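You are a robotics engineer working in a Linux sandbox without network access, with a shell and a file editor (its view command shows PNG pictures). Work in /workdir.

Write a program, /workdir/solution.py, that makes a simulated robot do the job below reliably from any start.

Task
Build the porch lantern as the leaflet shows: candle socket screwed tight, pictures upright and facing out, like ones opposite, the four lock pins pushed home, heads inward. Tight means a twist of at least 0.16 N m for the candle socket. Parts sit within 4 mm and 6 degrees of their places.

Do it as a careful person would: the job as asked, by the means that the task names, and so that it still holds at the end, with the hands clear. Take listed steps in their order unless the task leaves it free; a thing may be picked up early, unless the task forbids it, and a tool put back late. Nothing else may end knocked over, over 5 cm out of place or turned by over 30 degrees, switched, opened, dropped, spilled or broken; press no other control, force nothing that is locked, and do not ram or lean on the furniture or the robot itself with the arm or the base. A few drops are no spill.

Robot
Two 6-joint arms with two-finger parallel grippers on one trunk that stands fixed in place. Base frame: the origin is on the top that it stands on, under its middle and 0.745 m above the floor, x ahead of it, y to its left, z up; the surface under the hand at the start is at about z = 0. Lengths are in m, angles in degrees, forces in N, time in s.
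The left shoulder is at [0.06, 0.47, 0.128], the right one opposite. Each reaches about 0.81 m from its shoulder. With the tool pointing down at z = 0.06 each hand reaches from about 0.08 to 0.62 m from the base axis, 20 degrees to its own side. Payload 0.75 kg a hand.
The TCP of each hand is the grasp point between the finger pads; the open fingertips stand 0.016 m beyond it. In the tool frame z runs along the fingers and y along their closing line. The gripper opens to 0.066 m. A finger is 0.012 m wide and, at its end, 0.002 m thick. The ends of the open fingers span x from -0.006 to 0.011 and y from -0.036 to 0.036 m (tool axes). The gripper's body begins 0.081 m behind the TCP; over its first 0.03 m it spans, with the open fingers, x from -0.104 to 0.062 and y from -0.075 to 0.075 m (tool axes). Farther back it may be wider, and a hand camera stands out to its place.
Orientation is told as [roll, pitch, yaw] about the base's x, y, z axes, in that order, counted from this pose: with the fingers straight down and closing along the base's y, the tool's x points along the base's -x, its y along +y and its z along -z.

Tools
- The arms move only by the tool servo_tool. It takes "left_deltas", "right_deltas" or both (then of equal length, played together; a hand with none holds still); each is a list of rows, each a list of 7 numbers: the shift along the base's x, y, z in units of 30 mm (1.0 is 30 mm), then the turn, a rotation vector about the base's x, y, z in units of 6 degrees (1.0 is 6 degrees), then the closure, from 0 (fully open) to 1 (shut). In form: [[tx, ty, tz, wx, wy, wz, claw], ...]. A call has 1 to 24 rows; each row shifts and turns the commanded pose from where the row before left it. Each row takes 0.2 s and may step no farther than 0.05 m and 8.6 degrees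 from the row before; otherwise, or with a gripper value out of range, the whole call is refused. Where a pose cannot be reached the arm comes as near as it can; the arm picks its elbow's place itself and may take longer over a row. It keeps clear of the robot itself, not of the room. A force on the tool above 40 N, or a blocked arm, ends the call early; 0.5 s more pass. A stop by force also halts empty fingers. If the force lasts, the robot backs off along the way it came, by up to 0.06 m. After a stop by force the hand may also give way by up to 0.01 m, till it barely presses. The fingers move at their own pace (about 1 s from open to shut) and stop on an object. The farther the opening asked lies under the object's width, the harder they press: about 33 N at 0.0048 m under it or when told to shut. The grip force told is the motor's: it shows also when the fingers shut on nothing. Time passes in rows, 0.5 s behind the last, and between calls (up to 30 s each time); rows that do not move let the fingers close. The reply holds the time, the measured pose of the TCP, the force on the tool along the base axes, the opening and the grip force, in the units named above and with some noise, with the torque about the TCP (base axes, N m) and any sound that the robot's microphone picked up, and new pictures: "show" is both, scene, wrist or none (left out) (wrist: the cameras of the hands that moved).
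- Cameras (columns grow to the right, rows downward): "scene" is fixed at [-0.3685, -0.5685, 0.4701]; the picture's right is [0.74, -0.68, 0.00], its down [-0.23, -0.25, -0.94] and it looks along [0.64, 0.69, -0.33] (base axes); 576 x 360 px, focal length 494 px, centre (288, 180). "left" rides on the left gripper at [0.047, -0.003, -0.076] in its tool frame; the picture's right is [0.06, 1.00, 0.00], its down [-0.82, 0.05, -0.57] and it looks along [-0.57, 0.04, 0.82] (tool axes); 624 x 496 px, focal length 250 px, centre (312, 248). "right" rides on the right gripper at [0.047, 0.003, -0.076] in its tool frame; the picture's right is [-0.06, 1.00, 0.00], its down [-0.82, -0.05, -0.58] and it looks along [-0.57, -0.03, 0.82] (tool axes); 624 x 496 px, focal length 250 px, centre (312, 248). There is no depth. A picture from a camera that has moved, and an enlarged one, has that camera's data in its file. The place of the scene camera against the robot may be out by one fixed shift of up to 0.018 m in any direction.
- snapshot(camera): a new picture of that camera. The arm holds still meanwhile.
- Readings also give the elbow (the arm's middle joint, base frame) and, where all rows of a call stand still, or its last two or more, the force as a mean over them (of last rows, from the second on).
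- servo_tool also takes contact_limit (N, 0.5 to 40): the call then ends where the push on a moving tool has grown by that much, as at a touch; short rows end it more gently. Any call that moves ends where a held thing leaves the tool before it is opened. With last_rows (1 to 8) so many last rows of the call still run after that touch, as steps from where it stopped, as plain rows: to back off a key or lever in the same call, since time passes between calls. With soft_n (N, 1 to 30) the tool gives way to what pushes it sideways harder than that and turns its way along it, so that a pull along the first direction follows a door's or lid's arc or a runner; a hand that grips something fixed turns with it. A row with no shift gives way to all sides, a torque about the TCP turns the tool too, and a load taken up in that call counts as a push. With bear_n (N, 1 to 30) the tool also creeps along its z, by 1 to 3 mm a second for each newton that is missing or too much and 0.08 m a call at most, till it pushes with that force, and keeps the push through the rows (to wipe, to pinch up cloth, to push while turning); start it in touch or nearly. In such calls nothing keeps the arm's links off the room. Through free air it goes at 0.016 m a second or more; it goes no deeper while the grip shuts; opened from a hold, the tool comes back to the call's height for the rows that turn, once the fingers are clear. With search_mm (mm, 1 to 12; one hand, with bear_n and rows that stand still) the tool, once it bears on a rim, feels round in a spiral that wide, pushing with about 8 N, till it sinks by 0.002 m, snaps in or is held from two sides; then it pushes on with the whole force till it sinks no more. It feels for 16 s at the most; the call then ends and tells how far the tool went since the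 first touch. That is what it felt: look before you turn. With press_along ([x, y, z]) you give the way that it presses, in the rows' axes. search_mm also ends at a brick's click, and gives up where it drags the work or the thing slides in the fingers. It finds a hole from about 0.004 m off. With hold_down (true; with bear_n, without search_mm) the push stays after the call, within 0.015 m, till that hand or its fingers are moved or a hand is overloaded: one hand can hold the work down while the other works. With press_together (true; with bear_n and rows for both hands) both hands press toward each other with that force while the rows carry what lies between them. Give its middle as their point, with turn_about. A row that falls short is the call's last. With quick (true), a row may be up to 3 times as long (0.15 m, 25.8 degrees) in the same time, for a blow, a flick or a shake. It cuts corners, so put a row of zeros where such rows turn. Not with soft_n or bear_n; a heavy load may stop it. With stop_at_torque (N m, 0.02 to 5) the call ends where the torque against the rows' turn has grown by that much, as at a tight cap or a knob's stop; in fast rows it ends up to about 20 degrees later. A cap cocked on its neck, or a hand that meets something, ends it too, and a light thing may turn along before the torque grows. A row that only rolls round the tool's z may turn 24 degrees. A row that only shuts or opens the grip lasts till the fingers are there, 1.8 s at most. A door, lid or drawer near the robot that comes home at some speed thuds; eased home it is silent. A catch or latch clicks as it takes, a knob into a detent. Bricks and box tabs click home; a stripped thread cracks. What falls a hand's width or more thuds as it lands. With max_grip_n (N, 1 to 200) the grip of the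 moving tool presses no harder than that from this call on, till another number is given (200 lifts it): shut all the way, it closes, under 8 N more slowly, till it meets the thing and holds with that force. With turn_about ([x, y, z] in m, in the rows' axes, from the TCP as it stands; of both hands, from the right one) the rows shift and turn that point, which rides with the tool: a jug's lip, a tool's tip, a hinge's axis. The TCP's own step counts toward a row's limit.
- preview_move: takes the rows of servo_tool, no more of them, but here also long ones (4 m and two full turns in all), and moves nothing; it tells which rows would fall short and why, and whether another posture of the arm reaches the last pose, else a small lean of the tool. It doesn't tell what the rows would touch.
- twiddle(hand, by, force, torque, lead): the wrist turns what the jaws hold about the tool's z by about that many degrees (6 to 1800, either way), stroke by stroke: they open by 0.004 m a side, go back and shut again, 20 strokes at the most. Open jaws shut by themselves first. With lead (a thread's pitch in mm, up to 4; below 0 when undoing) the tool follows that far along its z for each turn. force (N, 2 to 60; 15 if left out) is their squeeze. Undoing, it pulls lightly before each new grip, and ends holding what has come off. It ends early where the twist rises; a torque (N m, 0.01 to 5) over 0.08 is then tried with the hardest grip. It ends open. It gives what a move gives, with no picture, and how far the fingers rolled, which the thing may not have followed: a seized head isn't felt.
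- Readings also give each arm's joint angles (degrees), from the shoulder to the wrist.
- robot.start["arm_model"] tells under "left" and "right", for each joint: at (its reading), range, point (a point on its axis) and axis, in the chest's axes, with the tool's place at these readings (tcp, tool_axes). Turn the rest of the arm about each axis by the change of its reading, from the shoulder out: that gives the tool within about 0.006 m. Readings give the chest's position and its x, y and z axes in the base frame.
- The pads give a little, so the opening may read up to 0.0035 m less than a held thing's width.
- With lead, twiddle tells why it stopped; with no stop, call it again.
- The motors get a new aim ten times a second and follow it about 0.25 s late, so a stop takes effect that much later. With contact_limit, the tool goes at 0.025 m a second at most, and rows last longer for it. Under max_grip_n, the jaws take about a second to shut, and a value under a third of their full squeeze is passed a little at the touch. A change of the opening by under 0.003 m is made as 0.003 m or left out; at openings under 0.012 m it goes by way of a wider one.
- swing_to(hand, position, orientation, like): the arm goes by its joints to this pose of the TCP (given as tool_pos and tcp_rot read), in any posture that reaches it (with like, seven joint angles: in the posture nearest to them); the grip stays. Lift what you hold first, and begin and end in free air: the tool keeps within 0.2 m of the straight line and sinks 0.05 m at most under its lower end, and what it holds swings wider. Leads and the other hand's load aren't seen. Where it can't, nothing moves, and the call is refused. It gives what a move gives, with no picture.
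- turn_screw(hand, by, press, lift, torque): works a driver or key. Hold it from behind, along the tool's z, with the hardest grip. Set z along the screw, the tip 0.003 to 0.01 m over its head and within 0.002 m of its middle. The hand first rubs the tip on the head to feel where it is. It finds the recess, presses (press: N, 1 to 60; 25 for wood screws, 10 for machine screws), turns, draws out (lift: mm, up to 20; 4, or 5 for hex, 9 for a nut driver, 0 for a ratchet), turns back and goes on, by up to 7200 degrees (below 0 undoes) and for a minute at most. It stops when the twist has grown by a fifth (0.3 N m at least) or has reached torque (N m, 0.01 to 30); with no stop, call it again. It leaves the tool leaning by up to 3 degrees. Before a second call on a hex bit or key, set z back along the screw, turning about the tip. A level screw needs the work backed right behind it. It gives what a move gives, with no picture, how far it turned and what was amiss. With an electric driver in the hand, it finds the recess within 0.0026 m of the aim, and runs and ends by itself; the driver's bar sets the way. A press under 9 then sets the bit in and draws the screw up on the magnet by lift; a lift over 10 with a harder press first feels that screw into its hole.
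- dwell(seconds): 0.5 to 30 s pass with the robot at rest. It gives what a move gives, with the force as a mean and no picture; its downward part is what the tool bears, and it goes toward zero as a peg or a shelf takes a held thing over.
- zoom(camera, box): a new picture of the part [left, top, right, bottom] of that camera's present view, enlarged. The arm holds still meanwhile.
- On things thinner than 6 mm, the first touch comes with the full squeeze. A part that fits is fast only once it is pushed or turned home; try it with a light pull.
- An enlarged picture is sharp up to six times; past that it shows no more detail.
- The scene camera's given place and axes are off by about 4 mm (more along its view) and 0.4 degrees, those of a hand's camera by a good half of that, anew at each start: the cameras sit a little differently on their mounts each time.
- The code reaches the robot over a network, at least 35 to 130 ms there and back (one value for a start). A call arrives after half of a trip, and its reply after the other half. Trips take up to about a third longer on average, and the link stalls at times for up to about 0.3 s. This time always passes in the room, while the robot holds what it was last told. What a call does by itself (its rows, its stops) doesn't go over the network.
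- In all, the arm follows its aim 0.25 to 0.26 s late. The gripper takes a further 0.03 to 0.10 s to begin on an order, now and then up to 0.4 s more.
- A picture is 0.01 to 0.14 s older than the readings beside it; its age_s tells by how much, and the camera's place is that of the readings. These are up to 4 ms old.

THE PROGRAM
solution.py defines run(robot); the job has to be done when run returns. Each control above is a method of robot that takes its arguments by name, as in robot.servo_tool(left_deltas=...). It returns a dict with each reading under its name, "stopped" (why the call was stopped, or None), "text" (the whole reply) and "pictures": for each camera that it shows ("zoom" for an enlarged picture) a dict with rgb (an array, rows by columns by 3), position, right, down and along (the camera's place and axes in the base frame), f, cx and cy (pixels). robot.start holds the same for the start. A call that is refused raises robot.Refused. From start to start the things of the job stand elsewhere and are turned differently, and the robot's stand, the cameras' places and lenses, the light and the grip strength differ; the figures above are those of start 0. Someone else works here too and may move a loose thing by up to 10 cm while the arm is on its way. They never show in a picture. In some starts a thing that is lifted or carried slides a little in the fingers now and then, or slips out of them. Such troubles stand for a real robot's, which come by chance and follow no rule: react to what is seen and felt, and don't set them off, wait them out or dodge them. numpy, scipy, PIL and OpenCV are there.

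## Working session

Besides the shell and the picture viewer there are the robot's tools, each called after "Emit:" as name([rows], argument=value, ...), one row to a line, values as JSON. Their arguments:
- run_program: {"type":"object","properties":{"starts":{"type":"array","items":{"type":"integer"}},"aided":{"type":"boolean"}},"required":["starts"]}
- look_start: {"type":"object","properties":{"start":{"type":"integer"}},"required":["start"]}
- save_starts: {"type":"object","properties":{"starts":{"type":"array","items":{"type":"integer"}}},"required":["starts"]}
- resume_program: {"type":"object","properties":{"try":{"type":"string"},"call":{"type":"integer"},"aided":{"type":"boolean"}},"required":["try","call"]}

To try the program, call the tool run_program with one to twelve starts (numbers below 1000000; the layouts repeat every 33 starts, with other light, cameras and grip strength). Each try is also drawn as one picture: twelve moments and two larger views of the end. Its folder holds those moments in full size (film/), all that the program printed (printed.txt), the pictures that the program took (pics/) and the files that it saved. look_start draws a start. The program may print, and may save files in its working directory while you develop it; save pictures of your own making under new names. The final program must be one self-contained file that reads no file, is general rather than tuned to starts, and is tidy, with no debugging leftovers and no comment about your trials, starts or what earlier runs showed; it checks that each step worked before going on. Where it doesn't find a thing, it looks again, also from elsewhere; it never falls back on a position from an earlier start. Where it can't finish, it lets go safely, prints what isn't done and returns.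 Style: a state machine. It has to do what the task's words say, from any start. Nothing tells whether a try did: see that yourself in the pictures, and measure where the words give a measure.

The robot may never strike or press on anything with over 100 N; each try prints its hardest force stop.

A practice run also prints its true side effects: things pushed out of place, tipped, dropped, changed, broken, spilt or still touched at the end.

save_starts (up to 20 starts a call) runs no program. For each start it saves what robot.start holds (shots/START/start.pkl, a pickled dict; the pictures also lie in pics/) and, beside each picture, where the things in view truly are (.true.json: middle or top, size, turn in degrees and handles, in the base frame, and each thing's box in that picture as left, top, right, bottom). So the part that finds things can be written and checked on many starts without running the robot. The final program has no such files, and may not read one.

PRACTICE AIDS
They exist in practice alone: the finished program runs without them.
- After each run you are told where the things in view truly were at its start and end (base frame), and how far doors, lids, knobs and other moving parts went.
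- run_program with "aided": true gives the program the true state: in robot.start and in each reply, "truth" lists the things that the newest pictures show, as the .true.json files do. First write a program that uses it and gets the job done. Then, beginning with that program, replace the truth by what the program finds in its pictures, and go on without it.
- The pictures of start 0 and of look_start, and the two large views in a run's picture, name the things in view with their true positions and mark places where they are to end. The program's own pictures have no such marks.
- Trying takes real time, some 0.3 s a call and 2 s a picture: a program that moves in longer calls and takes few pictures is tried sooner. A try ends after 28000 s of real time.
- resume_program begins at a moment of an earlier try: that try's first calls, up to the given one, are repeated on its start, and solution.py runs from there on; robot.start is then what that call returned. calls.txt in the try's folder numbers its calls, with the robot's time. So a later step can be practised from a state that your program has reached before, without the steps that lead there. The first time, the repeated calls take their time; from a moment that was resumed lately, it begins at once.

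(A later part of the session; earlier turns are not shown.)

```bash
cd /workdir; cat src/e_arm.py src/f_find.py src/g_plan.py
```

```text
# ---------------------------------------------------------------- the arms

WIDEST = 0.066
PLAY = np.array([0.16, 0.40, 0.37, 0.15, 0.17, 0.10]) * DEG
BACKLASH = 9 * MM
MOST_STEERING = 14 * MM
FELT_FORCE = 3.0
JOINT_OFFSETS = np.diag((np.array([1.5, 1.5, 1.5, 4, 3, 4]) * DEG) ** 2)
SHOULDER_MOUNT = spread(6, 0.3)
CAMERA_MOUNT = spread(2.5, 0.25)
STRAY = spread(0.4, 0.14)


def camera_pose(data):
    left, _, right = np.linalg.svd(np.array([data['right'], data['down'], data['along']]).T)
    return pose(data['position'], left @ right)


class Arm:
    """One arm: its calibration, its readings and its moves. Joint angles are as they are read."""

    def __init__(self, world, link, name):
        self.world, self.link, self.name = world, link, name
        self.side = 1 if name == 'left' else -1
        self.nominal = pose((0.06, self.side * 0.47, 0.128))
        self.shoulder = Node(world, None, self.nominal, SHOULDER_MOUNT)
        self.linkage = Linkage(world, self.shoulder, JOINT_OFFSETS)
        self.tool = Node(world, self.linkage, np.eye(4), STRAY)
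        start = link.robot.start
        self.mount = inverse(self.read_pose(start)) @ camera_pose(start['pictures'][name])
        self.camera = Camera(world, name, self.tool, self.mount, CAMERA_MOUNT, start['pictures'][name])
        self.command = inverse(self.nominal) @ self.read_pose(start)
        self.closure, self.sag = 0.0, np.zeros(6)
        self.held, self.grip, self.way = None, None, np.zeros(3)
        self.read(start)
        world.arms.append(self)

    @property
    def joints(self):
        return self.linkage.readings

    def doubt_calibration(self):
        self.shoulder.forget(SHOULDER_MOUNT)
        self.linkage.forget(JOINT_OFFSETS)
        self.tool.forget(STRAY)
        self.camera.forget(CAMERA_MOUNT)
        self.shoulder.local, self.camera.local = self.nominal, self.mount

    def read_pose(self, reply):
        rotation = Rotation.from_euler('xyz', reply[self.name + '_tcp_rot'], degrees=True)
        return pose(reply[self.name + '_tool_pos'], rotation.as_matrix() @ TOOL_DOWN)

    def read(self, reply):
        self.opening = reply[self.name + '_grip_width']
        self.force = np.array(reply[self.name + '_wrist_force'])
        self.torque = np.array(reply[self.name + '_ft_torque'])
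        self.stand_at(self.read_pose(reply))

    def stand_at(self, read_pose):
        self.set_joints(solve_joints(inverse(self.nominal) @ read_pose))

    def set_joints(self, joints):
        self.tool.fade(np.exp(-norm(joints - self.joints) / 0.8), STRAY)
        self.linkage.readings = joints

    def pose(self):
        return self.tool.pose()

    def pose_at(self, joints):
        return self.shoulder.local @ forward(joints + self.linkage.offsets) @ self.tool.local

    def joints_for(self, tool):
        wanted = inverse(self.shoulder.local) @ tool @ inverse(self.tool.local)
        return solve_joints(wanted) - self.linkage.offsets

    def room(self, joints):
        """How far the joints are from their nearest limit; negative beyond it."""
        bend = np.maximum(joints[..., 2] + min(self.linkage.offsets[2], 0) - CRANK, 0)
        wrist = np.sqrt(UPPER ** 2 + FOREARM ** 2 + 2 * UPPER * FOREARM * np.cos(bend))
        return np.minimum(np.minimum(joints - JOINT_LOW, JOINT_HIGH - joints).min(-1), (STRETCH - wrist) / 0.1)

    def solids(self, joints=None, opening=None):
        joints = self.joints if joints is None else joints
        upper, fore, tool = (self.shoulder.local @ link
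                             for link in links(joints + self.linkage.offsets))
        tool = tool @ self.tool.local
        fingers = finger_poses(self.opening if opening is None else opening)
        return [(tool @ finger, FINGER) for finger in fingers] + \
            [(tool, PALM), (fore, FOREARM_LINK), (upper, UPPER_LINK)]

    def row(self, aim):
        """The servo row that takes the commanded pose to an aim; shifts count in 0.1 mm."""
        joints = solve_joints(aim)
        if ((joints < JOINT_STOPS[0]) | (joints > JOINT_STOPS[1])).any():
            aim = forward(np.clip(joints, *JOINT_STOPS))
        shift = (aim[:3, 3] - self.command[:3, 3]).round(4)
        rotation = turn_vector(aim[:3, :3] @ self.command[:3, :3].T)
        self.command = pose(self.command[:3, 3] + shift, aim[:3, :3])
        return [float(value) for value in (*shift / 0.03, *rotation / (6 * DEG), self.closure)]

    def rows(self, aims, pace):
        """Rows through joint aims, none longer than the pace allows."""
        rows, last = [], solve_joints(self.command)
        for aim in np.clip(aims, *JOINT_STOPS):
            step = difference(forward(last), forward(aim))
            count = int(max(norm(step[:3]) / pace, norm(step[3:]) / (pace * 3),
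                            np.abs(aim - last).max() / (pace * 3.5))) + 1
            rows += [self.row(forward(last + (aim - last) * (k + 1) / count)) for k in range(count)]
            last = aim
        return rows

    def send(self, rows, **options):
        """Plays servo rows; gives the reason if they were stopped."""
        for first in range(0, len(rows), 24):
            reply = self.link.call('servo_tool', **{self.name + '_deltas': rows[first:first + 24]},
                                   **options)
            if reply['stopped']:
                self.command = forward(self.joints - self.sag)
                return reply['stopped']
            if 'out of reach' in reply['text']:
                self.anchor()
                return 'out of reach'
        return None

    def follow(self, path, pace=0.03, free=True, **options):
        """Moves through joint angles, leading each joint by its sag and its friction.

        In free air the miss at the end corrects the estimate of the sag.
        """
        aims, last, lead, self.way = [], self.joints, np.zeros(6), np.zeros(3)
        for joints in path:
            moving = np.abs(joints - last) > 0.02 * DEG
            lead = np.where(moving, PLAY * np.sign(joints - last), lead)
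            last = np.where(moving, joints, last)
            aims.append(joints + lead - self.sag)
        stopped = self.send(self.rows(aims + aims[-1:], pace), **options)
        if free and not stopped:
            miss = np.clip(self.joints - path[-1], -0.6 * DEG, 0.6 * DEG)
            self.sag = np.clip(self.sag + 0.5 * miss * (lead != 0), -1.2 * DEG, 1.2 * DEG)
        return stopped

    def anchor(self):
        """Sets the commanded pose anew, to the one that keeps the tool where it is."""
        joints = np.clip(self.joints - self.sag, *JOINT_STOPS)
        read = self.nominal @ forward(joints)
        angles = Rotation.from_matrix(read[:3, :3] @ TOOL_DOWN).as_euler('xyz', degrees=True)
        with contextlib.suppress(Refusal):
            self.link.call('swing_to', hand=self.name, position=read[:3, 3].tolist(), orientation=angles.tolist())
            self.command = forward(joints)

    def advance(self, goal, points, way, step, guided=0.0, patience=10 * MM):
        """Moves along a way in short steps and steers points that ride on the tool towards their goals.

        Over the last stretch, which is `guided` by the work, small misses are let be. Gives what is left
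        of the way, once the tool is there or has met a force in the last `patience` of its command.
        """
        riding, sent, lefts, forces, steered = apply(inverse(goal), points), [0.0], [], [], np.zeros(3)
        takeup, self.way = 0.0 if way @ self.way > 0.8 else BACKLASH, way

        def stalled(stretch):
            progress = np.interp(sent[-1] - stretch, sent, lefts) - lefts[-1]
            return sent[-1] - takeup > stretch and progress < 0.15 * stretch

        while True:
            places = apply(self.pose(), riding)
            miss = (points - places).mean(0)
            left = miss @ way
            lefts.append(left)
            forces.append(-self.force @ way)
            pushing = forces[-1] - np.interp(sent[-1] - patience, sent, forces) > FELT_FORCE
            if left < min(step / 3, 1.2 * MM) or stalled(patience if pushing else 2 * patience):
                return left
            rotation = 0.6 * shortened(turn_vector(goal @ inverse(self.pose())), (0.25 if left > guided else 1.5) * DEG)
            aside = shortened(miss - left * way, 0 if left > guided else 1.5 * MM)
            steering = limited(steered + limited(0.7 * aside, 5 * MM), MOST_STEERING) - steered
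            shift, steered = steering + way * min(step, max(left, 1.5 * MM)), 0.95 * (steered + steering)
            sent.append(sent[-1] + shift @ way)
            shift += np.cross(rotation, self.pose()[:3, 3] - places.mean(0))
            aim = pose(self.command[:3, 3] + shift, turn(rotation) @ self.command[:3, :3])
            if self.send([self.row(aim), self.row(aim)]):
                return left

    def shift(self, offset, step=5 * MM):
        """Moves the tool, and what it holds, straight by an offset, with little drift to the sides."""
        goal = pose(offset) @ self.pose()
        point = goal @ self.held.local if self.held else goal
        return self.advance(goal, point[None, :3, 3], offset / norm(offset), step, patience=20 * MM)

    def push(self, shift):
        """Shifts the command alone; against a stop each millimetre gives about a newton."""
        aim = pose(shift) @ self.command
        return self.send([self.row(blend(self.command, aim, 0.5)), self.row(aim)])

    def relax(self):
        """Takes back what the command lies beyond the tool."""
        self.follow([self.joints], free=False)

    def roll(self, angle, step, **options):
        """Turns the last joint alone, keeping the push of the others."""
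        count = int(abs(angle) / step) + 1
        rows = [self.row(self.command @ pose(rotation=rot_z(angle / count))) for _ in range(count)]
        return self.send(rows, **options)

    def twist(self):
        """The torque with which the work resists a turn about the tool's z, as a mean of readings."""
        readings = []
        for _ in range(3):
            self.send([self.row(self.command)] * 2)
            readings.append(-self.torque @ self.pose()[:3, 2])
        return np.mean(readings)

    def close_along(self, wide, narrow, offset):
        """Closes the fingers from one opening to another while the tool shifts."""
        self.set_opening(wide)
        start, count, rows = self.command, int((wide - narrow) / (3.2 * MM)) + 1, []
        for share in np.arange(1, count + 1) / count:
            self.closure = float(1 - (wide + (narrow - wide) * share) / WIDEST)
            rows += [self.row(pose(offset * share) @ start) for _ in range(2)]
        self.send(rows)

    def set_opening(self, opening, **options):
        self.closure = float(np.clip(1 - opening / WIDEST, 0, 1))
        rows = [[0.0] * 6 + [self.closure]] * 3
        self.link.call('servo_tool', **{self.name + '_deltas': rows}, **options)


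class Link:
    """The calls to the robot; each reply brings the arms' readings up to date."""

    def __init__(self, robot, world):
        self.robot, self.world = robot, world

    def call(self, name, **arguments):
        try:
            reply = getattr(self.robot, name)(**arguments)
        except self.robot.Refused as refusal:
            raise Refusal(f'{name} was refused: {refusal}') from refusal
        for arm in self.world.arms:
            if arm.name + '_tool_pos' in reply:
                arm.read(reply)
        for arm in self.world.arms:
            if arm.held and arm.opening < arm.grip.width - 3 * MM:
                body, arm.held = arm.held, None
                body.lose()
                raise StepFailed(f'the {body.name} slipped out of the {arm.name} hand')
        return reply


# ---------------------------------------------------------------- finding things by colour

TABLE_HUE = np.array([0.25, 0.32])
# Ranges of log brightness, log red/green and log green/blue, counted from the table's colour.
COLOURS = {
    'dark': ((-0.95, -0.1), (-0.14, 0.08), (-0.34, -0.11)),
    'red': ((-1.8, 0.2), (0.12, 0.9), (-0.25, 0.3)),
    'brass': ((-1.6, 0.6), (-0.15, 0.4), (0.17, 1.5)),
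    'wood': ((0.22, 1.2), (-0.3, -0.06), (-0.15, 0.06)),
    'wax': ((0.25, 1.2), (-0.3, -0.11), (-0.25, -0.08)),
    'paper': ((0.05, 1.3), (-0.42, -0.13), (-0.48, -0.16)),
    'maple': ((-1.8, 0.3), (0.5, 2.5), (-0.6, 0.3)),
    'pine': ((-2.0, 0.0), (-1.6, -0.42), (-0.4, 0.6)),
}


def log_colours(rgb):
    logs = np.log(cv2.GaussianBlur(rgb.astype(np.float32), (0, 0), 0.7) + 8)
    return np.dstack([logs.mean(2), logs[..., 0] - logs[..., 1], logs[..., 1] - logs[..., 2]])


def in_work_area(points):
    return ((points[..., :2] > WORK_AREA[0]) & (points[..., :2] < WORK_AREA[1])).all(-1)


class Pattern:
    """Points of a resting shape that show its colour from above, and points that do not."""

    def __init__(self, shape, colour, marks, blanks, step, least, height=0.0, yaws=None):
        self.shape, self.colour, self.least, self.height = shape, colour, least, height * MM
        self.marks, self.blanks, self.step = np.vstack(marks) * MM, np.vstack(blanks) * MM, step * MM
        reach = norm((self.marks - self.marks[0])[:, :2], axis=1).max()
        count = int(2 * np.pi / shape.symmetry * reach / self.step) + 1 if shape.symmetry else 1
        self.yaws = np.arange(count) * 2 * np.pi / max(shape.symmetry, 1) / count if yaws is None else yaws


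def lattice(xs, ys, zs):
    return np.array(list(itertools.product(xs, ys, zs)), float)


def border(half, z, count=4):
    return along(np.array(outline(rectangle(half, half, z))), np.full(4, count))[0]


def post_set_shape():
    """The holder with its posts, as far as they look the same in any turn."""
    solids, edges = [box(56, 56, 0, 31)], wires(box(56, 56, 0, 31))
    for x, y, z in POST_PLACES:
        shaft, head = box(11, 11, z, z + POST_BODY, x, y), box(6, 6, z + POST_BODY, z + POST_TOP, x, y)
        solids += [shaft, head]
        edges += wires(shaft) + uprights(head)
    return Shape(solids, edges, symmetry=4)


def rail_shape():
    """The top rail of a panel, which shows from above however the panels hide each other."""
    rail = box(PANEL_HALF_WIDTH, 2.5, PANEL_HEIGHT - 9, PANEL_HEIGHT)
    return Shape([rail], outline(rail[4:]) + uprights(rail), symmetry=2)


PATTERNS = {
    'base': Pattern(BASE, 'dark', [lattice((12, -12, 34, -34), (20, -20, 36, -36), [BASE_TOP]),
                                   border(70, BASE_TOP)], [border(92, BASE_TOP)], 7, 0.72),
    'leaflet': Pattern(LEAFLET, 'paper', [on_leaflet((0, -100, 100, -200, 200), (10, 50, 130, 200, 290))],
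                       [lattice([-14], np.arange(-200, 201, 50), [0]), on_leaflet((-228, 228), (0, 15, 30))],
                       10, 0.5, yaws=np.arange(-24, 25, 3) * DEG),
    'post holder': Pattern(post_set_shape(), 'red',
                           [place + lattice([0], [0], (165, 135, 100, 60, 15)) for place in POST_PLACES],
                           [lattice((-60, 0, 60), (-32, 32), (100, 165)),
                            lattice((-32, 32), (-60, 0, 60), (100, 165)),
                            POST_PLACES + (0, 0, 190)], 5, 0.5),
    'panel': Pattern(rail_shape(), 'wood',
                     [lattice((0, -12, 12, -24, 24, -36, 36, -49, 49), [0], [PANEL_HEIGHT])],
                     [lattice((-30, 0, 30), (-9, 9), [PANEL_HEIGHT]),
                      lattice((-59, -58, 58, 59), (-1, 1), [PANEL_HEIGHT])], 2, 0.65, RACK_FLOOR),
    'frame': Pattern(FRAME, 'dark', [lattice((35, -35), [0], [12]), border(68, 12), border(53, 12, 3)],
                     [border(88, 12), lattice((-25, 0, 25), (-29, 29), [12])], 6, 0.6),
    'socket': Pattern(SOCKET, 'brass', [[(0, 0, 28)], circle(16, 29, 12)], [circle(30, 26, 12)], 3, 0.55),
    'candle': Pattern(CANDLE, 'wax', [circle(9, 50, 6), circle(14, 50, 10)], [circle(25, 50, 12)],
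                      3, 0.5),
    'pin': Pattern(PIN, 'wood', [[(-7, 0, 16)], lattice((-10, -4), (-3, 3), [16]),
                                 lattice((8, 12, 16, 20, 23), [0], [6])],
                   [lattice((12, 20), (-8, 8), [6]), [(33, 0, 6), (-21, 0, 16), (-7, 12, 16),
                                                      (-7, -12, 16)]], 1.6, 0.55),
}


class Colours:
    """A picture's colours, counted from the table's, and which pixels show no known thing."""

    def __init__(self, world, picture):
        self.picture, self.where = picture, picture.camera.pose()
        self.values = log_colours(picture.rgb)
        grid = np.stack(np.meshgrid(*(np.arange(3, size + 3, 6) for size in picture.size)), -1)
        ground = self.on_plane(grid.reshape(-1, 2), 0.0)
        clear = ~world.screen(picture.camera, self.where)(apply(inverse(self.where), ground))
        self.clear = clear.reshape(grid.shape[:2])
        cells = np.minimum(grid.reshape(-1, 2), picture.size - 1)[clear & in_work_area(ground)]
        table = self.values[cells[:, 1], cells[:, 0]]
        table = table[(np.abs(table[:, 1:] - TABLE_HUE) < 0.09).all(1)]
        if len(table) > 700:
            picture.camera.table_colours.append(np.median(table, axis=0))
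        self.values -= np.median(picture.camera.table_colours or [(4.75, *TABLE_HUE)], axis=0)

    def on_plane(self, pixels, height):
        """Where the pixels' rays meet a level plane, or else a point far along them."""
        rays = np.c_[(pixels - self.picture.centre) / self.picture.focal, np.ones(len(pixels))]
        rays = rays @ self.where[:3, :3].T
        length = (self.where[2, 3] - height) / np.maximum(-rays[:, 2:], 1e-6)
        return self.where[:3, 3] + rays * np.clip(length, 0.01, 2)

    def mask(self, colour):
        low, high = np.array(COLOURS[colour]).T
        return ((self.values > low) & (self.values < high)).all(2)

    def sample(self, mask, points):
        """The mask at points of the base frame, and which of them can be told."""
        pixels = self.picture.project(apply(inverse(self.where), points))
        x, y = np.moveaxis(np.clip(pixels.round(), 0, self.picture.size - 1).astype(int), -1, 0)
        return mask[y, x], self.picture.contains(pixels, 0) & self.clear[y // 6, x // 6]

    def candidates(self, pattern, count=4):
        """The resting poses at which a pattern matches best."""
        mask = self.mask(pattern.colour)
        y, x = np.nonzero(mask)
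        keys = self.on_plane(np.c_[x, y][self.clear[y // 6, x // 6]], pattern.marks[0, 2] + pattern.height)
        keys = keys[in_work_area(keys)]
        keys = keys[np.unique(np.round(keys[:, :2] / pattern.step) @ (1, 4096), return_index=True)[1]]
        keys = keys[RANDOM.permutation(len(keys))[:2500]]
        scores, poses = [], []
        for yaw in pattern.yaws:
            origins = keys - rot_z(yaw) @ pattern.marks[0]
            score = np.zeros(len(keys))
            for points, sign, share in ((pattern.marks, 1, 0.75), (pattern.blanks, -1, 0.5)):
                hits, told = self.sample(mask, origins[:, None] + points @ rot_z(yaw).T)
                score += sign * (hits & told).sum(1) / np.maximum(told.sum(1), 1)
                score -= told.mean(1) < share
            scores.append(score)
            poses.append(np.c_[origins[:, :2], np.full(len(keys), yaw)])
        scores, poses, found = np.concatenate(scores), np.concatenate(poses), []
        while len(found) < count and len(scores) and scores.max() > pattern.least:
            x, y, yaw = poses[(scores + 1e-3 * RANDOM.random(len(scores))).argmax()]
            found.append(pose((x, y, pattern.height), rot_z(yaw)))
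            scores[norm(poses[:, :2] - (x, y), axis=1) < min(pattern.shape.radius, 0.025) + 3 * pattern.step] = -1
        return found


# ---------------------------------------------------------------- keeping clear

TRAVEL_MARGIN = 14 * MM
FAR = 35 * MM
OUTSIDE_HEIGHT = 0.27
TALLEST = 0.215
RETREATS = ((0, 0.03), (0, 0.07), (0, 0.12), (0, 0.18), (0.03, 0), (0.06, 0.02), (0.12, 0.04))
FOLDING = np.array([0, -0.25, 0.2, 0, -0.05, 0])


class Room:
    """What one arm has to keep clear of, as points on the surfaces."""

    def __init__(self, arm, skip=(), extra=(), slack=0.0):
        world = arm.world
        self.arm, self.floor, self.area = arm, world.floor - slack, world.area
        self.overreach = min(arm.room(arm.joints), 0) - 1.5 * DEG
        solids = world.solids([arm, arm.held, *skip]) + [(*solid, None) for solid in extra]
        solids += [(other.shoulder.local, PEDESTAL, None) for other in world.arms]
        clouds = [np.c_[apply(where, shape.skin),
                        np.full(len(shape.skin), 12 * MM if isinstance(owner, Arm) else 0)]
                  for where, shape, owner in solids]
        self.cloud = np.vstack(clouds)
        self.pedestal = np.arange(len(self.cloud)) >= sum(len(cloud) for cloud in clouds[:-2])

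    @staticmethod
    def distance(where, shape, cloud):
        local = (cloud[:, :3] - where[:3, 3]) @ where[:3, :3]
        near = (np.abs(local - shape.centre) < shape.half + FAR).all(1)
        return (shape.distance(local[near]) - cloud[near, 3]).min() if near.any() else FAR

    def gap(self, where, shape, cloud):
        """The gap to the things, to the floor and to what may stand outside the work area."""
        corners = apply(where, shape.corners)
        inside = np.minimum(corners[:, :2] - self.area[0], self.area[1] - corners[:, :2]).min(1)
        return min(self.distance(where, shape, cloud), corners[:, 2].min() - self.floor,
                   np.maximum(inside + TRAVEL_MARGIN, corners[:, 2] - OUTSIDE_HEIGHT).min())

    def clearance(self, joints, opening=None, load=None):
        """The least gap round the arm and a load (shape, pose in the tool); negative if none."""
        arm = self.arm
        if arm.room(joints) < self.overreach:
            return -1.0
        solids = arm.solids(joints, opening)
        tool = solids[2][0]
        near = self.cloud[((self.cloud[:, :3] - tool[:3, 3]) ** 2).sum(1) < 0.28 ** 2]
        gaps = [self.gap(*solids[0], near), self.gap(*solids[1], near),
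                self.gap(*solids[2], near) - 5 * MM,
                self.distance(*solids[3], self.cloud[~self.pedestal]) - 10 * MM,
                apply(solids[3][0], FOREARM_LINK.corners)[:, 2].min() - self.floor - 10 * MM,
                self.distance(*solids[4], self.cloud[~self.pedestal & (self.cloud[:, 2] > 0.15)]) - 10 * MM]
        if load:
            gaps.append(self.gap(tool @ load[1], load[0], near))
        return min(gaps)

    def free_roll(self, sense, opening):
        """How far the last joint can turn one way."""
        joints, step = self.arm.joints.copy(), np.r_[np.zeros(5), sense * 6 * DEG]
        while abs(joints[5] + step[5]) < 160 * DEG or joints[5] * sense < 0:
            if self.clearance(joints + step, opening) < 6 * MM:
                break
            joints += step
        return joints[5] - self.arm.joints[5]

    def route(self, goal, start=None):
        """Joint angles from the present ones to a goal, round everything in the way."""
        arm = self.arm
        start = arm.joints if start is None else start
        load = arm.held and (arm.held.shape, arm.held.local)
        ends = [(arm.pose_at(joints), self.clearance(joints, load=load)) for joints in (start, goal)]

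        def passable(joints):
            tool = arm.pose_at(joints)
            if load and tilt_of(tool @ load[1]) > 0.4 + max(tilt_of(end @ load[1]) for end, _ in ends):
                return False
            aways = [(max(norm(tool[:3, 3] - end[:3, 3]) - 0.03, 0), gap) for end, gap in ends]
            need = min(margin, *(gap - 1.5 * MM + min(0.2 + 30 * away ** 2, 0.8) * away for away, gap in aways))
            return self.clearance(joints, load=load) >= need

        nodes = [start, goal] + [arm.joints_for(raised(end @ pose(-UP * back), height))
                                 for end, _ in ends for back, height in RETREATS]
        blocked, cleared, tested = set(), set(), 2
        for margin in np.linspace(TRAVEL_MARGIN, 0.6 * TRAVEL_MARGIN, 7):
            nodes[tested:] = [joints for joints in nodes[tested:] if arm.room(joints) > 0 and passable(joints)]
            tested, scaled = len(nodes), np.array(nodes) * JOINT_LEVERS
            lengths = norm(scaled[:, None] - scaled, axis=2) + 0.01
            for _ in range(200):
                for leg in blocked:
                    lengths[leg] = np.inf
                chain, length = cheapest_chain(lengths)
                if length == np.inf:
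                    break
                for a, b in [leg for leg in zip(chain, chain[1:]) if leg not in cleared]:
                    steps = joint_line(nodes[a], nodes[b])
                    if not all(passable(steps[k]) for k in RANDOM.permutation(len(steps) - 1)):
                        blocked.add((a, b))
                        break
                    cleared.add((a, b))
                else:
                    return [nodes[index] for index in chain[1:]]
            for joints, (end, _) in zip((start, goal), ends):
                for _ in range(8):
                    place = blend(ends[0][0], ends[1][0], RANDOM.random())[:3, 3] + RANDOM.normal(0, 0.08, 3)
                    place[2] = RANDOM.uniform(0.15, 0.42)
                    nodes.append(arm.joints_for(pose(place, rot_z(RANDOM.normal(0, 1)) @ end[:3, :3])))
                    nodes.append(joints + RANDOM.normal(FOLDING, 0.1) * RANDOM.uniform(0.3, 2))
        raise StepFailed(f'no free way for the {arm.name} arm')


JOINT_LEVERS = np.array([0.55, 0.5, 0.45, 0.25, 0.3, 0.12])


def joint_line(start, end):
    count = int(norm((end - start) * JOINT_LEVERS) / 0.016) + 1
    return [start + (end - start) * (k + 1) / count for k in range(count)]


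def cheapest_chain(costs):
    """The cheapest way from the first node of a cost matrix to the second, and its cost."""
    total, before = dijkstra(np.where(np.isfinite(costs), costs + 1e-6, 0), indices=0, return_predecessors=True)
    chain = [1]
    while np.isfinite(total[1]) and chain[0] != 0:
        chain.insert(0, int(before[chain[0]]))
    return chain, total[1]


def travel(arm, joints):
    """Takes an arm through free air to joint angles."""
    arm.anchor()
    chain = [arm.joints] + Room(arm).route(joints)
    path = [step for a, b in zip(chain, chain[1:]) for step in joint_line(a, b)[::-2][::-1]]
    stopped = arm.follow(path + path[-1:], pace=0.025 if arm.held else 0.04)
    if stopped:
        raise StepFailed(f'the {arm.name} arm was stopped on its way: {stopped}')
    if norm(arm.pose()[:3, 3] - arm.pose_at(joints)[:3, 3]) > 6 * MM:
        arm.follow([joints])
```

```bash
cd /workdir; cat src/h_eyes.py
```

```text
# ---------------------------------------------------------------- looking

SIGHT = np.array([-0.12, 0.0, 0.993])
RESTING = spread([15, 15, 0.4], [0.2, 0.2, 10])
LEANING = spread([15, 15, 0.5], [2.5, 0.3, 10])
ASTRAY = spread([20, 20, 0.2], [0.1, 0.1, 5])
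SHOVED = spread([5, 5, 0.1], [0.1, 0.1, 3])
IN_RACK = spread([0.7, 0.3, 0.2], [2.5, 0.15, 0.3])
IN_HOLDER = spread(0.5, [0.8, 0.8, 2.5])
MOTIF = lattice(np.arange(-24, 25, 3), [-3.2], np.arange(45, 100, 3)) * MM


@contextlib.contextmanager
def as_shape(body, shape, included=()):
    """Lets another shape stand for a body, and for others that the shape includes."""
    own, body.shape = body.shape, shape
    for other in included:
        other.known = False
    try:
        yield
    finally:
        body.shape = own
        for other in included:
            other.known = True


class Eyes:
    """Aims the cameras, takes pictures and works them into the estimate."""

    def __init__(self, world, link):
        self.world, self.link = world, link
        start = link.robot.start['pictures']
        self.scene = Camera(world, 'scene', None, camera_pose(start['scene']), spread(12, 0.45),
                            start['scene'])
        self.cells = lattice(*(np.arange(low + 0.02, high, 0.035) for low, high in WORK_AREA.T), [0.02])
        self.times_seen = np.zeros(len(self.cells))
        self.picture = None

    def shoot(self, camera, points=None, margin=0.012):
        """A picture, enlarged to the given points; None if they are out of view."""
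        if points is None:
            data = self.link.call('snapshot', camera=camera.name)['pictures'][camera.name]
        else:
            seen = apply(inverse(camera.pose()), points)
            pixels = camera.lens.project(seen)
            if not camera.lens.contains(pixels, -20).any():
                return None
            scale = camera.lens.focal / max(np.median(seen[:, 2]), 0.03)
            low, high = (np.clip(ends, 0, camera.lens.size) for ends in
                         (pixels.min(0) - margin * scale, pixels.max(0) + margin * scale))
            share = np.clip(max(*(high - low) / camera.lens.size, scale / 5000), 1 / 6, 1)
            size = camera.lens.size * share
            corner = np.clip((low + high - size) / 2, 0, camera.lens.size - size)
            box = [float(value) for value in (*corner, *corner + size)]
            data = self.link.call('zoom', camera=camera.name, box=box)['pictures']['zoom']
        for arm in self.world.arms:
            if arm.camera is camera:
                arm.stand_at(camera_pose(data) @ inverse(arm.mount))
        return Picture(data, camera)

    def measure(self, picture, watched=()):
        """Fits the known bodies in a picture, the large and steady ones first."""
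        bodies = sorted((body for body in self.world.bodies if body.shape is not LEAFLET), key=lambda body: (
            body.shape is not BASE, body not in watched, -body.shape.radius))
        return self.world.measure(picture, bodies, [*watched, *(body for body in bodies if body.parent is None)])

    def look(self, camera, watched, points=None, margin=0.012):
        """Measures what shows in a picture of some bodies; gives those that are where they seem."""
        points = np.vstack([body.corners() for body in watched]) if points is None else points
        self.picture = self.shoot(camera, points, margin)
        fits = self.measure(self.picture, watched) if self.picture else {}
        return [body for body, fit in fits.items() if fit.good]

    def orient(self, post):
        """Lets the last picture vote on which way a post's grooves and hole face; True if that is new."""
        local = post.local
        for quarter in range(4):
            post.local = local @ pose(rotation=rot_z(quarter * np.pi / 2))
            fit = self.world.fit(self.picture, post, 1.0)
            post.votes[quarter] += (fit.matches - 0.5).sum() if fit else 0
        best = int(post.votes.argmax())
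        post.local, post.votes = local @ pose(rotation=rot_z(best * np.pi / 2)), np.roll(post.votes, -best)
        if best:
            post.forget(IN_HOLDER)
        return best != 0

    def identify(self, panel):
        """Tells from the last picture which tree a panel shows, and on which side."""
        camera, colours = self.picture.camera, Colours(self.world, self.picture)
        for half_turn in (np.eye(4), pose(rotation=rot_z(np.pi))):
            points = apply(panel.pose() @ half_turn, MOTIF)
            points = points[self.in_view(camera, camera.pose(), points, lens=self.picture)]
            counts = {kind: colours.sample(colours.mask(kind), points)[0].sum() for kind in ('maple', 'pine')}
            kind = max(counts, key=counts.get)
            if counts[kind] > max(12, 0.15 * len(points), 4 * min(counts.values())):
                panel.put(panel.parent, panel.pose() @ half_turn, IN_RACK / 4, IN_RACK)
                panel.kind = kind
                return

    def in_view(self, camera, where, points, skip=(), lens=None):
        seen, lens = apply(inverse(where), points), lens or camera.lens
        visible = lens.contains(lens.project(seen), 8)
        visible[visible] = ~self.world.screen(camera, where, skip)(seen[visible])
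        return visible

    def viewpoints(self, arm, target, distances, count=60, spin=0.5):
        """Joint angles at which the arm's camera has a target in its clear upper half."""
        offset = target - arm.shoulder.local[:3, 3]
        found = []
        for _ in range(count * 25):
            rotation = tool_rotation(np.arctan2(offset[1], offset[0]) + RANDOM.uniform(-1.7, 1.7),
                                     RANDOM.uniform(-0.2, 1.4), RANDOM.uniform(-spin, spin))
            place = target - rotation @ (SIGHT * RANDOM.uniform(*distances) + arm.mount[:3, 3])
            joints = arm.joints_for(pose(place, rotation))
            if arm.room(joints) > 4 * DEG and np.abs(joints[3]) < 2 and place[0] > 0.1:
                found.append(joints)
            if len(found) == count:
                break
        return found

    def take_best(self, arm, views, worth, extra=()):
        """Moves the arm to the worthiest of the views that it can get to."""
        room = Room(arm, extra=extra)
        views = [joints for joints in views if room.clearance(joints) > TRAVEL_MARGIN + 4 * MM]
        values = [worth(joints, arm.pose_at(joints) @ arm.camera.local)
                  - 0.15 * norm((joints - arm.joints) * JOINT_LEVERS) for joints in views]
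        for index in np.argsort(values)[::-1][:4]:
            try:
                room.route(views[index])
            except StepFailed:
                continue
            travel(arm, views[index])
            return True
        return False

    def aim(self, arm, points, skip=(), distances=(0.16, 0.42), unlike=(), extra=(), steep=0.6):
        """Moves an arm to where its camera sees the points well, from a new side if need be."""
        target = points.mean(0)

        def worth(_, where):
            line = where[:3, 3] - target
            direction = line / norm(line)
            likeness = max([abs(direction @ other) for other in unlike], default=0)
            return 2 * self.in_view(arm.camera, where, points, skip).mean() - 1.2 * norm(line) \
                - likeness ** 2 - 0.6 * abs(direction[2] - steep)
        return self.take_best(arm, self.viewpoints(arm, target, distances), worth, extra)

    def line_of_sight(self, camera, points):
        line = camera.pose()[:3, 3] - points.mean(0)
        return line / norm(line)

    def scan(self, arm, wanted, focus=None):
        """Looks at the part of the table seen least, and finds what it can of the wanted bodies."""
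        need = 0.35 ** self.times_seen * (1 if focus is None else
                                          np.exp(-norm(self.cells - focus, axis=1) / 0.12))
        near = need * (norm(self.cells - arm.shoulder.local[:3, 3], axis=1) < 0.68)
        targets = self.cells[RANDOM.choice(len(near), 12, p=near ** 2 / (near ** 2).sum())]

        def covered(where):
            offsets = where[:3, 3] - self.cells
            return self.in_view(arm.camera, where, self.cells) \
                & (norm(offsets, axis=1) < 0.62) & (norm(offsets[:, :2], axis=1) < 1.2 * offsets[:, 2])
        views = [view for target in targets for view in self.viewpoints(arm, target, (0.34, 0.5), 5, 1.5)]
        self.take_best(arm, views, lambda _, where: 4 * need[covered(where)].sum() / need.sum())
        self.spot(arm.camera, wanted)
        self.times_seen += covered(arm.camera.pose())

    def spot(self, camera, wanted):
        """Finds wanted bodies in a camera's present view."""
        picture = self.shoot(camera)
        self.measure(picture)
        for name, pattern in PATTERNS.items():
            missing = [body for body in wanted if body.name == name and not body.known]
            guesses = Colours(self.world, picture).candidates(pattern, len(missing) + 1) if missing else []
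            for guess in guesses:
                close = picture
                if missing and pattern.shape.radius < 0.06:
                    close = self.shoot(camera, apply(guess, pattern.shape.corners), 0.025)
                    guess = next(iter(Colours(self.world, close).candidates(pattern, 1)), None)
                if missing and guess is not None and self.confirm(close, missing[0], pattern, guess):
                    missing.pop(0)

    def confirm(self, picture, body, pattern, guess):
        """Takes a guess as the body's pose if the edges bear it out."""
        body.put(None, guess, LEANING if body.shape is PANEL else RESTING, SHOVED)
        scale = picture.focal / norm(picture.camera.pose()[:3, 3] - body.middle())
        with as_shape(body, pattern.shape):
            fit = self.world.fit(picture, body, 2 + 1.2 * pattern.step * scale)
        body.known = bool(fit and fit.good and fit.support > 0.58)
        if body.known:
            self.world.absorb(picture.camera, body, fit)
        return body.known

    def relocate(self, arm, body):
        """Finds a large thing that may have been shifted with all that stands in it."""
        load, start, shape, lines = body.load(), body.pose(), body.shape, []
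        members = [(inverse(start) @ member.pose(), member.shape) for member in (body, *load)]
        whole = Shape([apply(where, solid * MM) / MM for where, part in members for solid in part.solids],
                      np.vstack([apply(where, part.edges) / MM for where, part in members]), grain=30)
        surroundings = body.middle() + box(130, 130, 0, 60) * MM
        for _ in range(3):
            self.aim(arm, surroundings, [body, *load], (0.4, 0.55), lines, steep=0.8)
            lines.append(self.line_of_sight(arm.camera, surroundings))
            picture = self.shoot(arm.camera, np.r_[surroundings, apply(start, whole.corners)], 0.05)
            with as_shape(body, whole, load):
                if picture and self.search(picture, body):
                    return True
        return False

    def search(self, picture, body):
        """Tries a grid of places and turns round a body's pose, and takes the one that its edges bear out."""
        start, covariance, best = body.pose(), body.world.covariance.copy(), (0.0, None)
        shifts = [shift for shift in lattice(*[np.arange(-0.1, 0.11, 0.05)] * 2, [0]) if norm(shift) < 0.115]
        for yaw in (0, 12, -12, 24, -24, 38, -38):
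            for shift in shifts:
                body.put(None, pose(shift) @ start @ pose(rotation=rot_z(yaw * DEG)), ASTRAY, SHOVED)
                fit = self.world.fit(picture, body)
                if fit and fit.good and fit.count > 80 and fit.support > best[0]:
                    best = (fit.support, fit, body.pose())
            if best[0] > 0.62:
                body.put(None, best[2], ASTRAY, SHOVED)
                self.world.absorb(picture.camera, body, best[1])
                return True
        body.local, body.world.covariance = start, covariance
        return False

    def calibrate(self, arm, base, count):
        """Pictures of the base from postures that differ as much as they can."""
        top = apply(base.pose(), rectangle(80, 80, BASE_TOP) * MM)
        postures, album = [arm.joints], []
        for _ in range(count + 3):
            def worth(joints, where):
                novelty = min(norm((joints - other) * (2, 2, 2, 1, 1, 0.6)) for other in postures)
                return novelty + 2 * self.in_view(arm.camera, where, top, [base]).mean()
            self.take_best(arm, self.viewpoints(arm, top.mean(0), (0.3, 0.55), spin=1.6), worth)
            picture = self.shoot(arm.camera, apply(base.pose(), BASE.corners), 0.05)
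            postures.append(arm.joints)
            fit = self.world.fit(picture, base)
            if fit and fit.good and fit.count > 60:
                self.world.absorb(arm.camera, base, fit)
                album.append((arm, arm.joints, fit))
            if len(album) == count:
                return album
        raise StepFailed(f'the {arm.name} camera does not show the base')

    def recalibrate(self, base, album):
        """Works through the calibration fits anew, now about the nearly right values."""
        present = [arm.joints for arm in self.world.arms]
        for arm in self.world.arms:
            arm.doubt_calibration()
        base.forget(RESTING)
        for arm, joints, fit in album:
            arm.set_joints(joints)
            self.world.absorb(arm.camera, base, fit)
        for arm, joints in zip(self.world.arms, present):
            arm.set_joints(joints)
```

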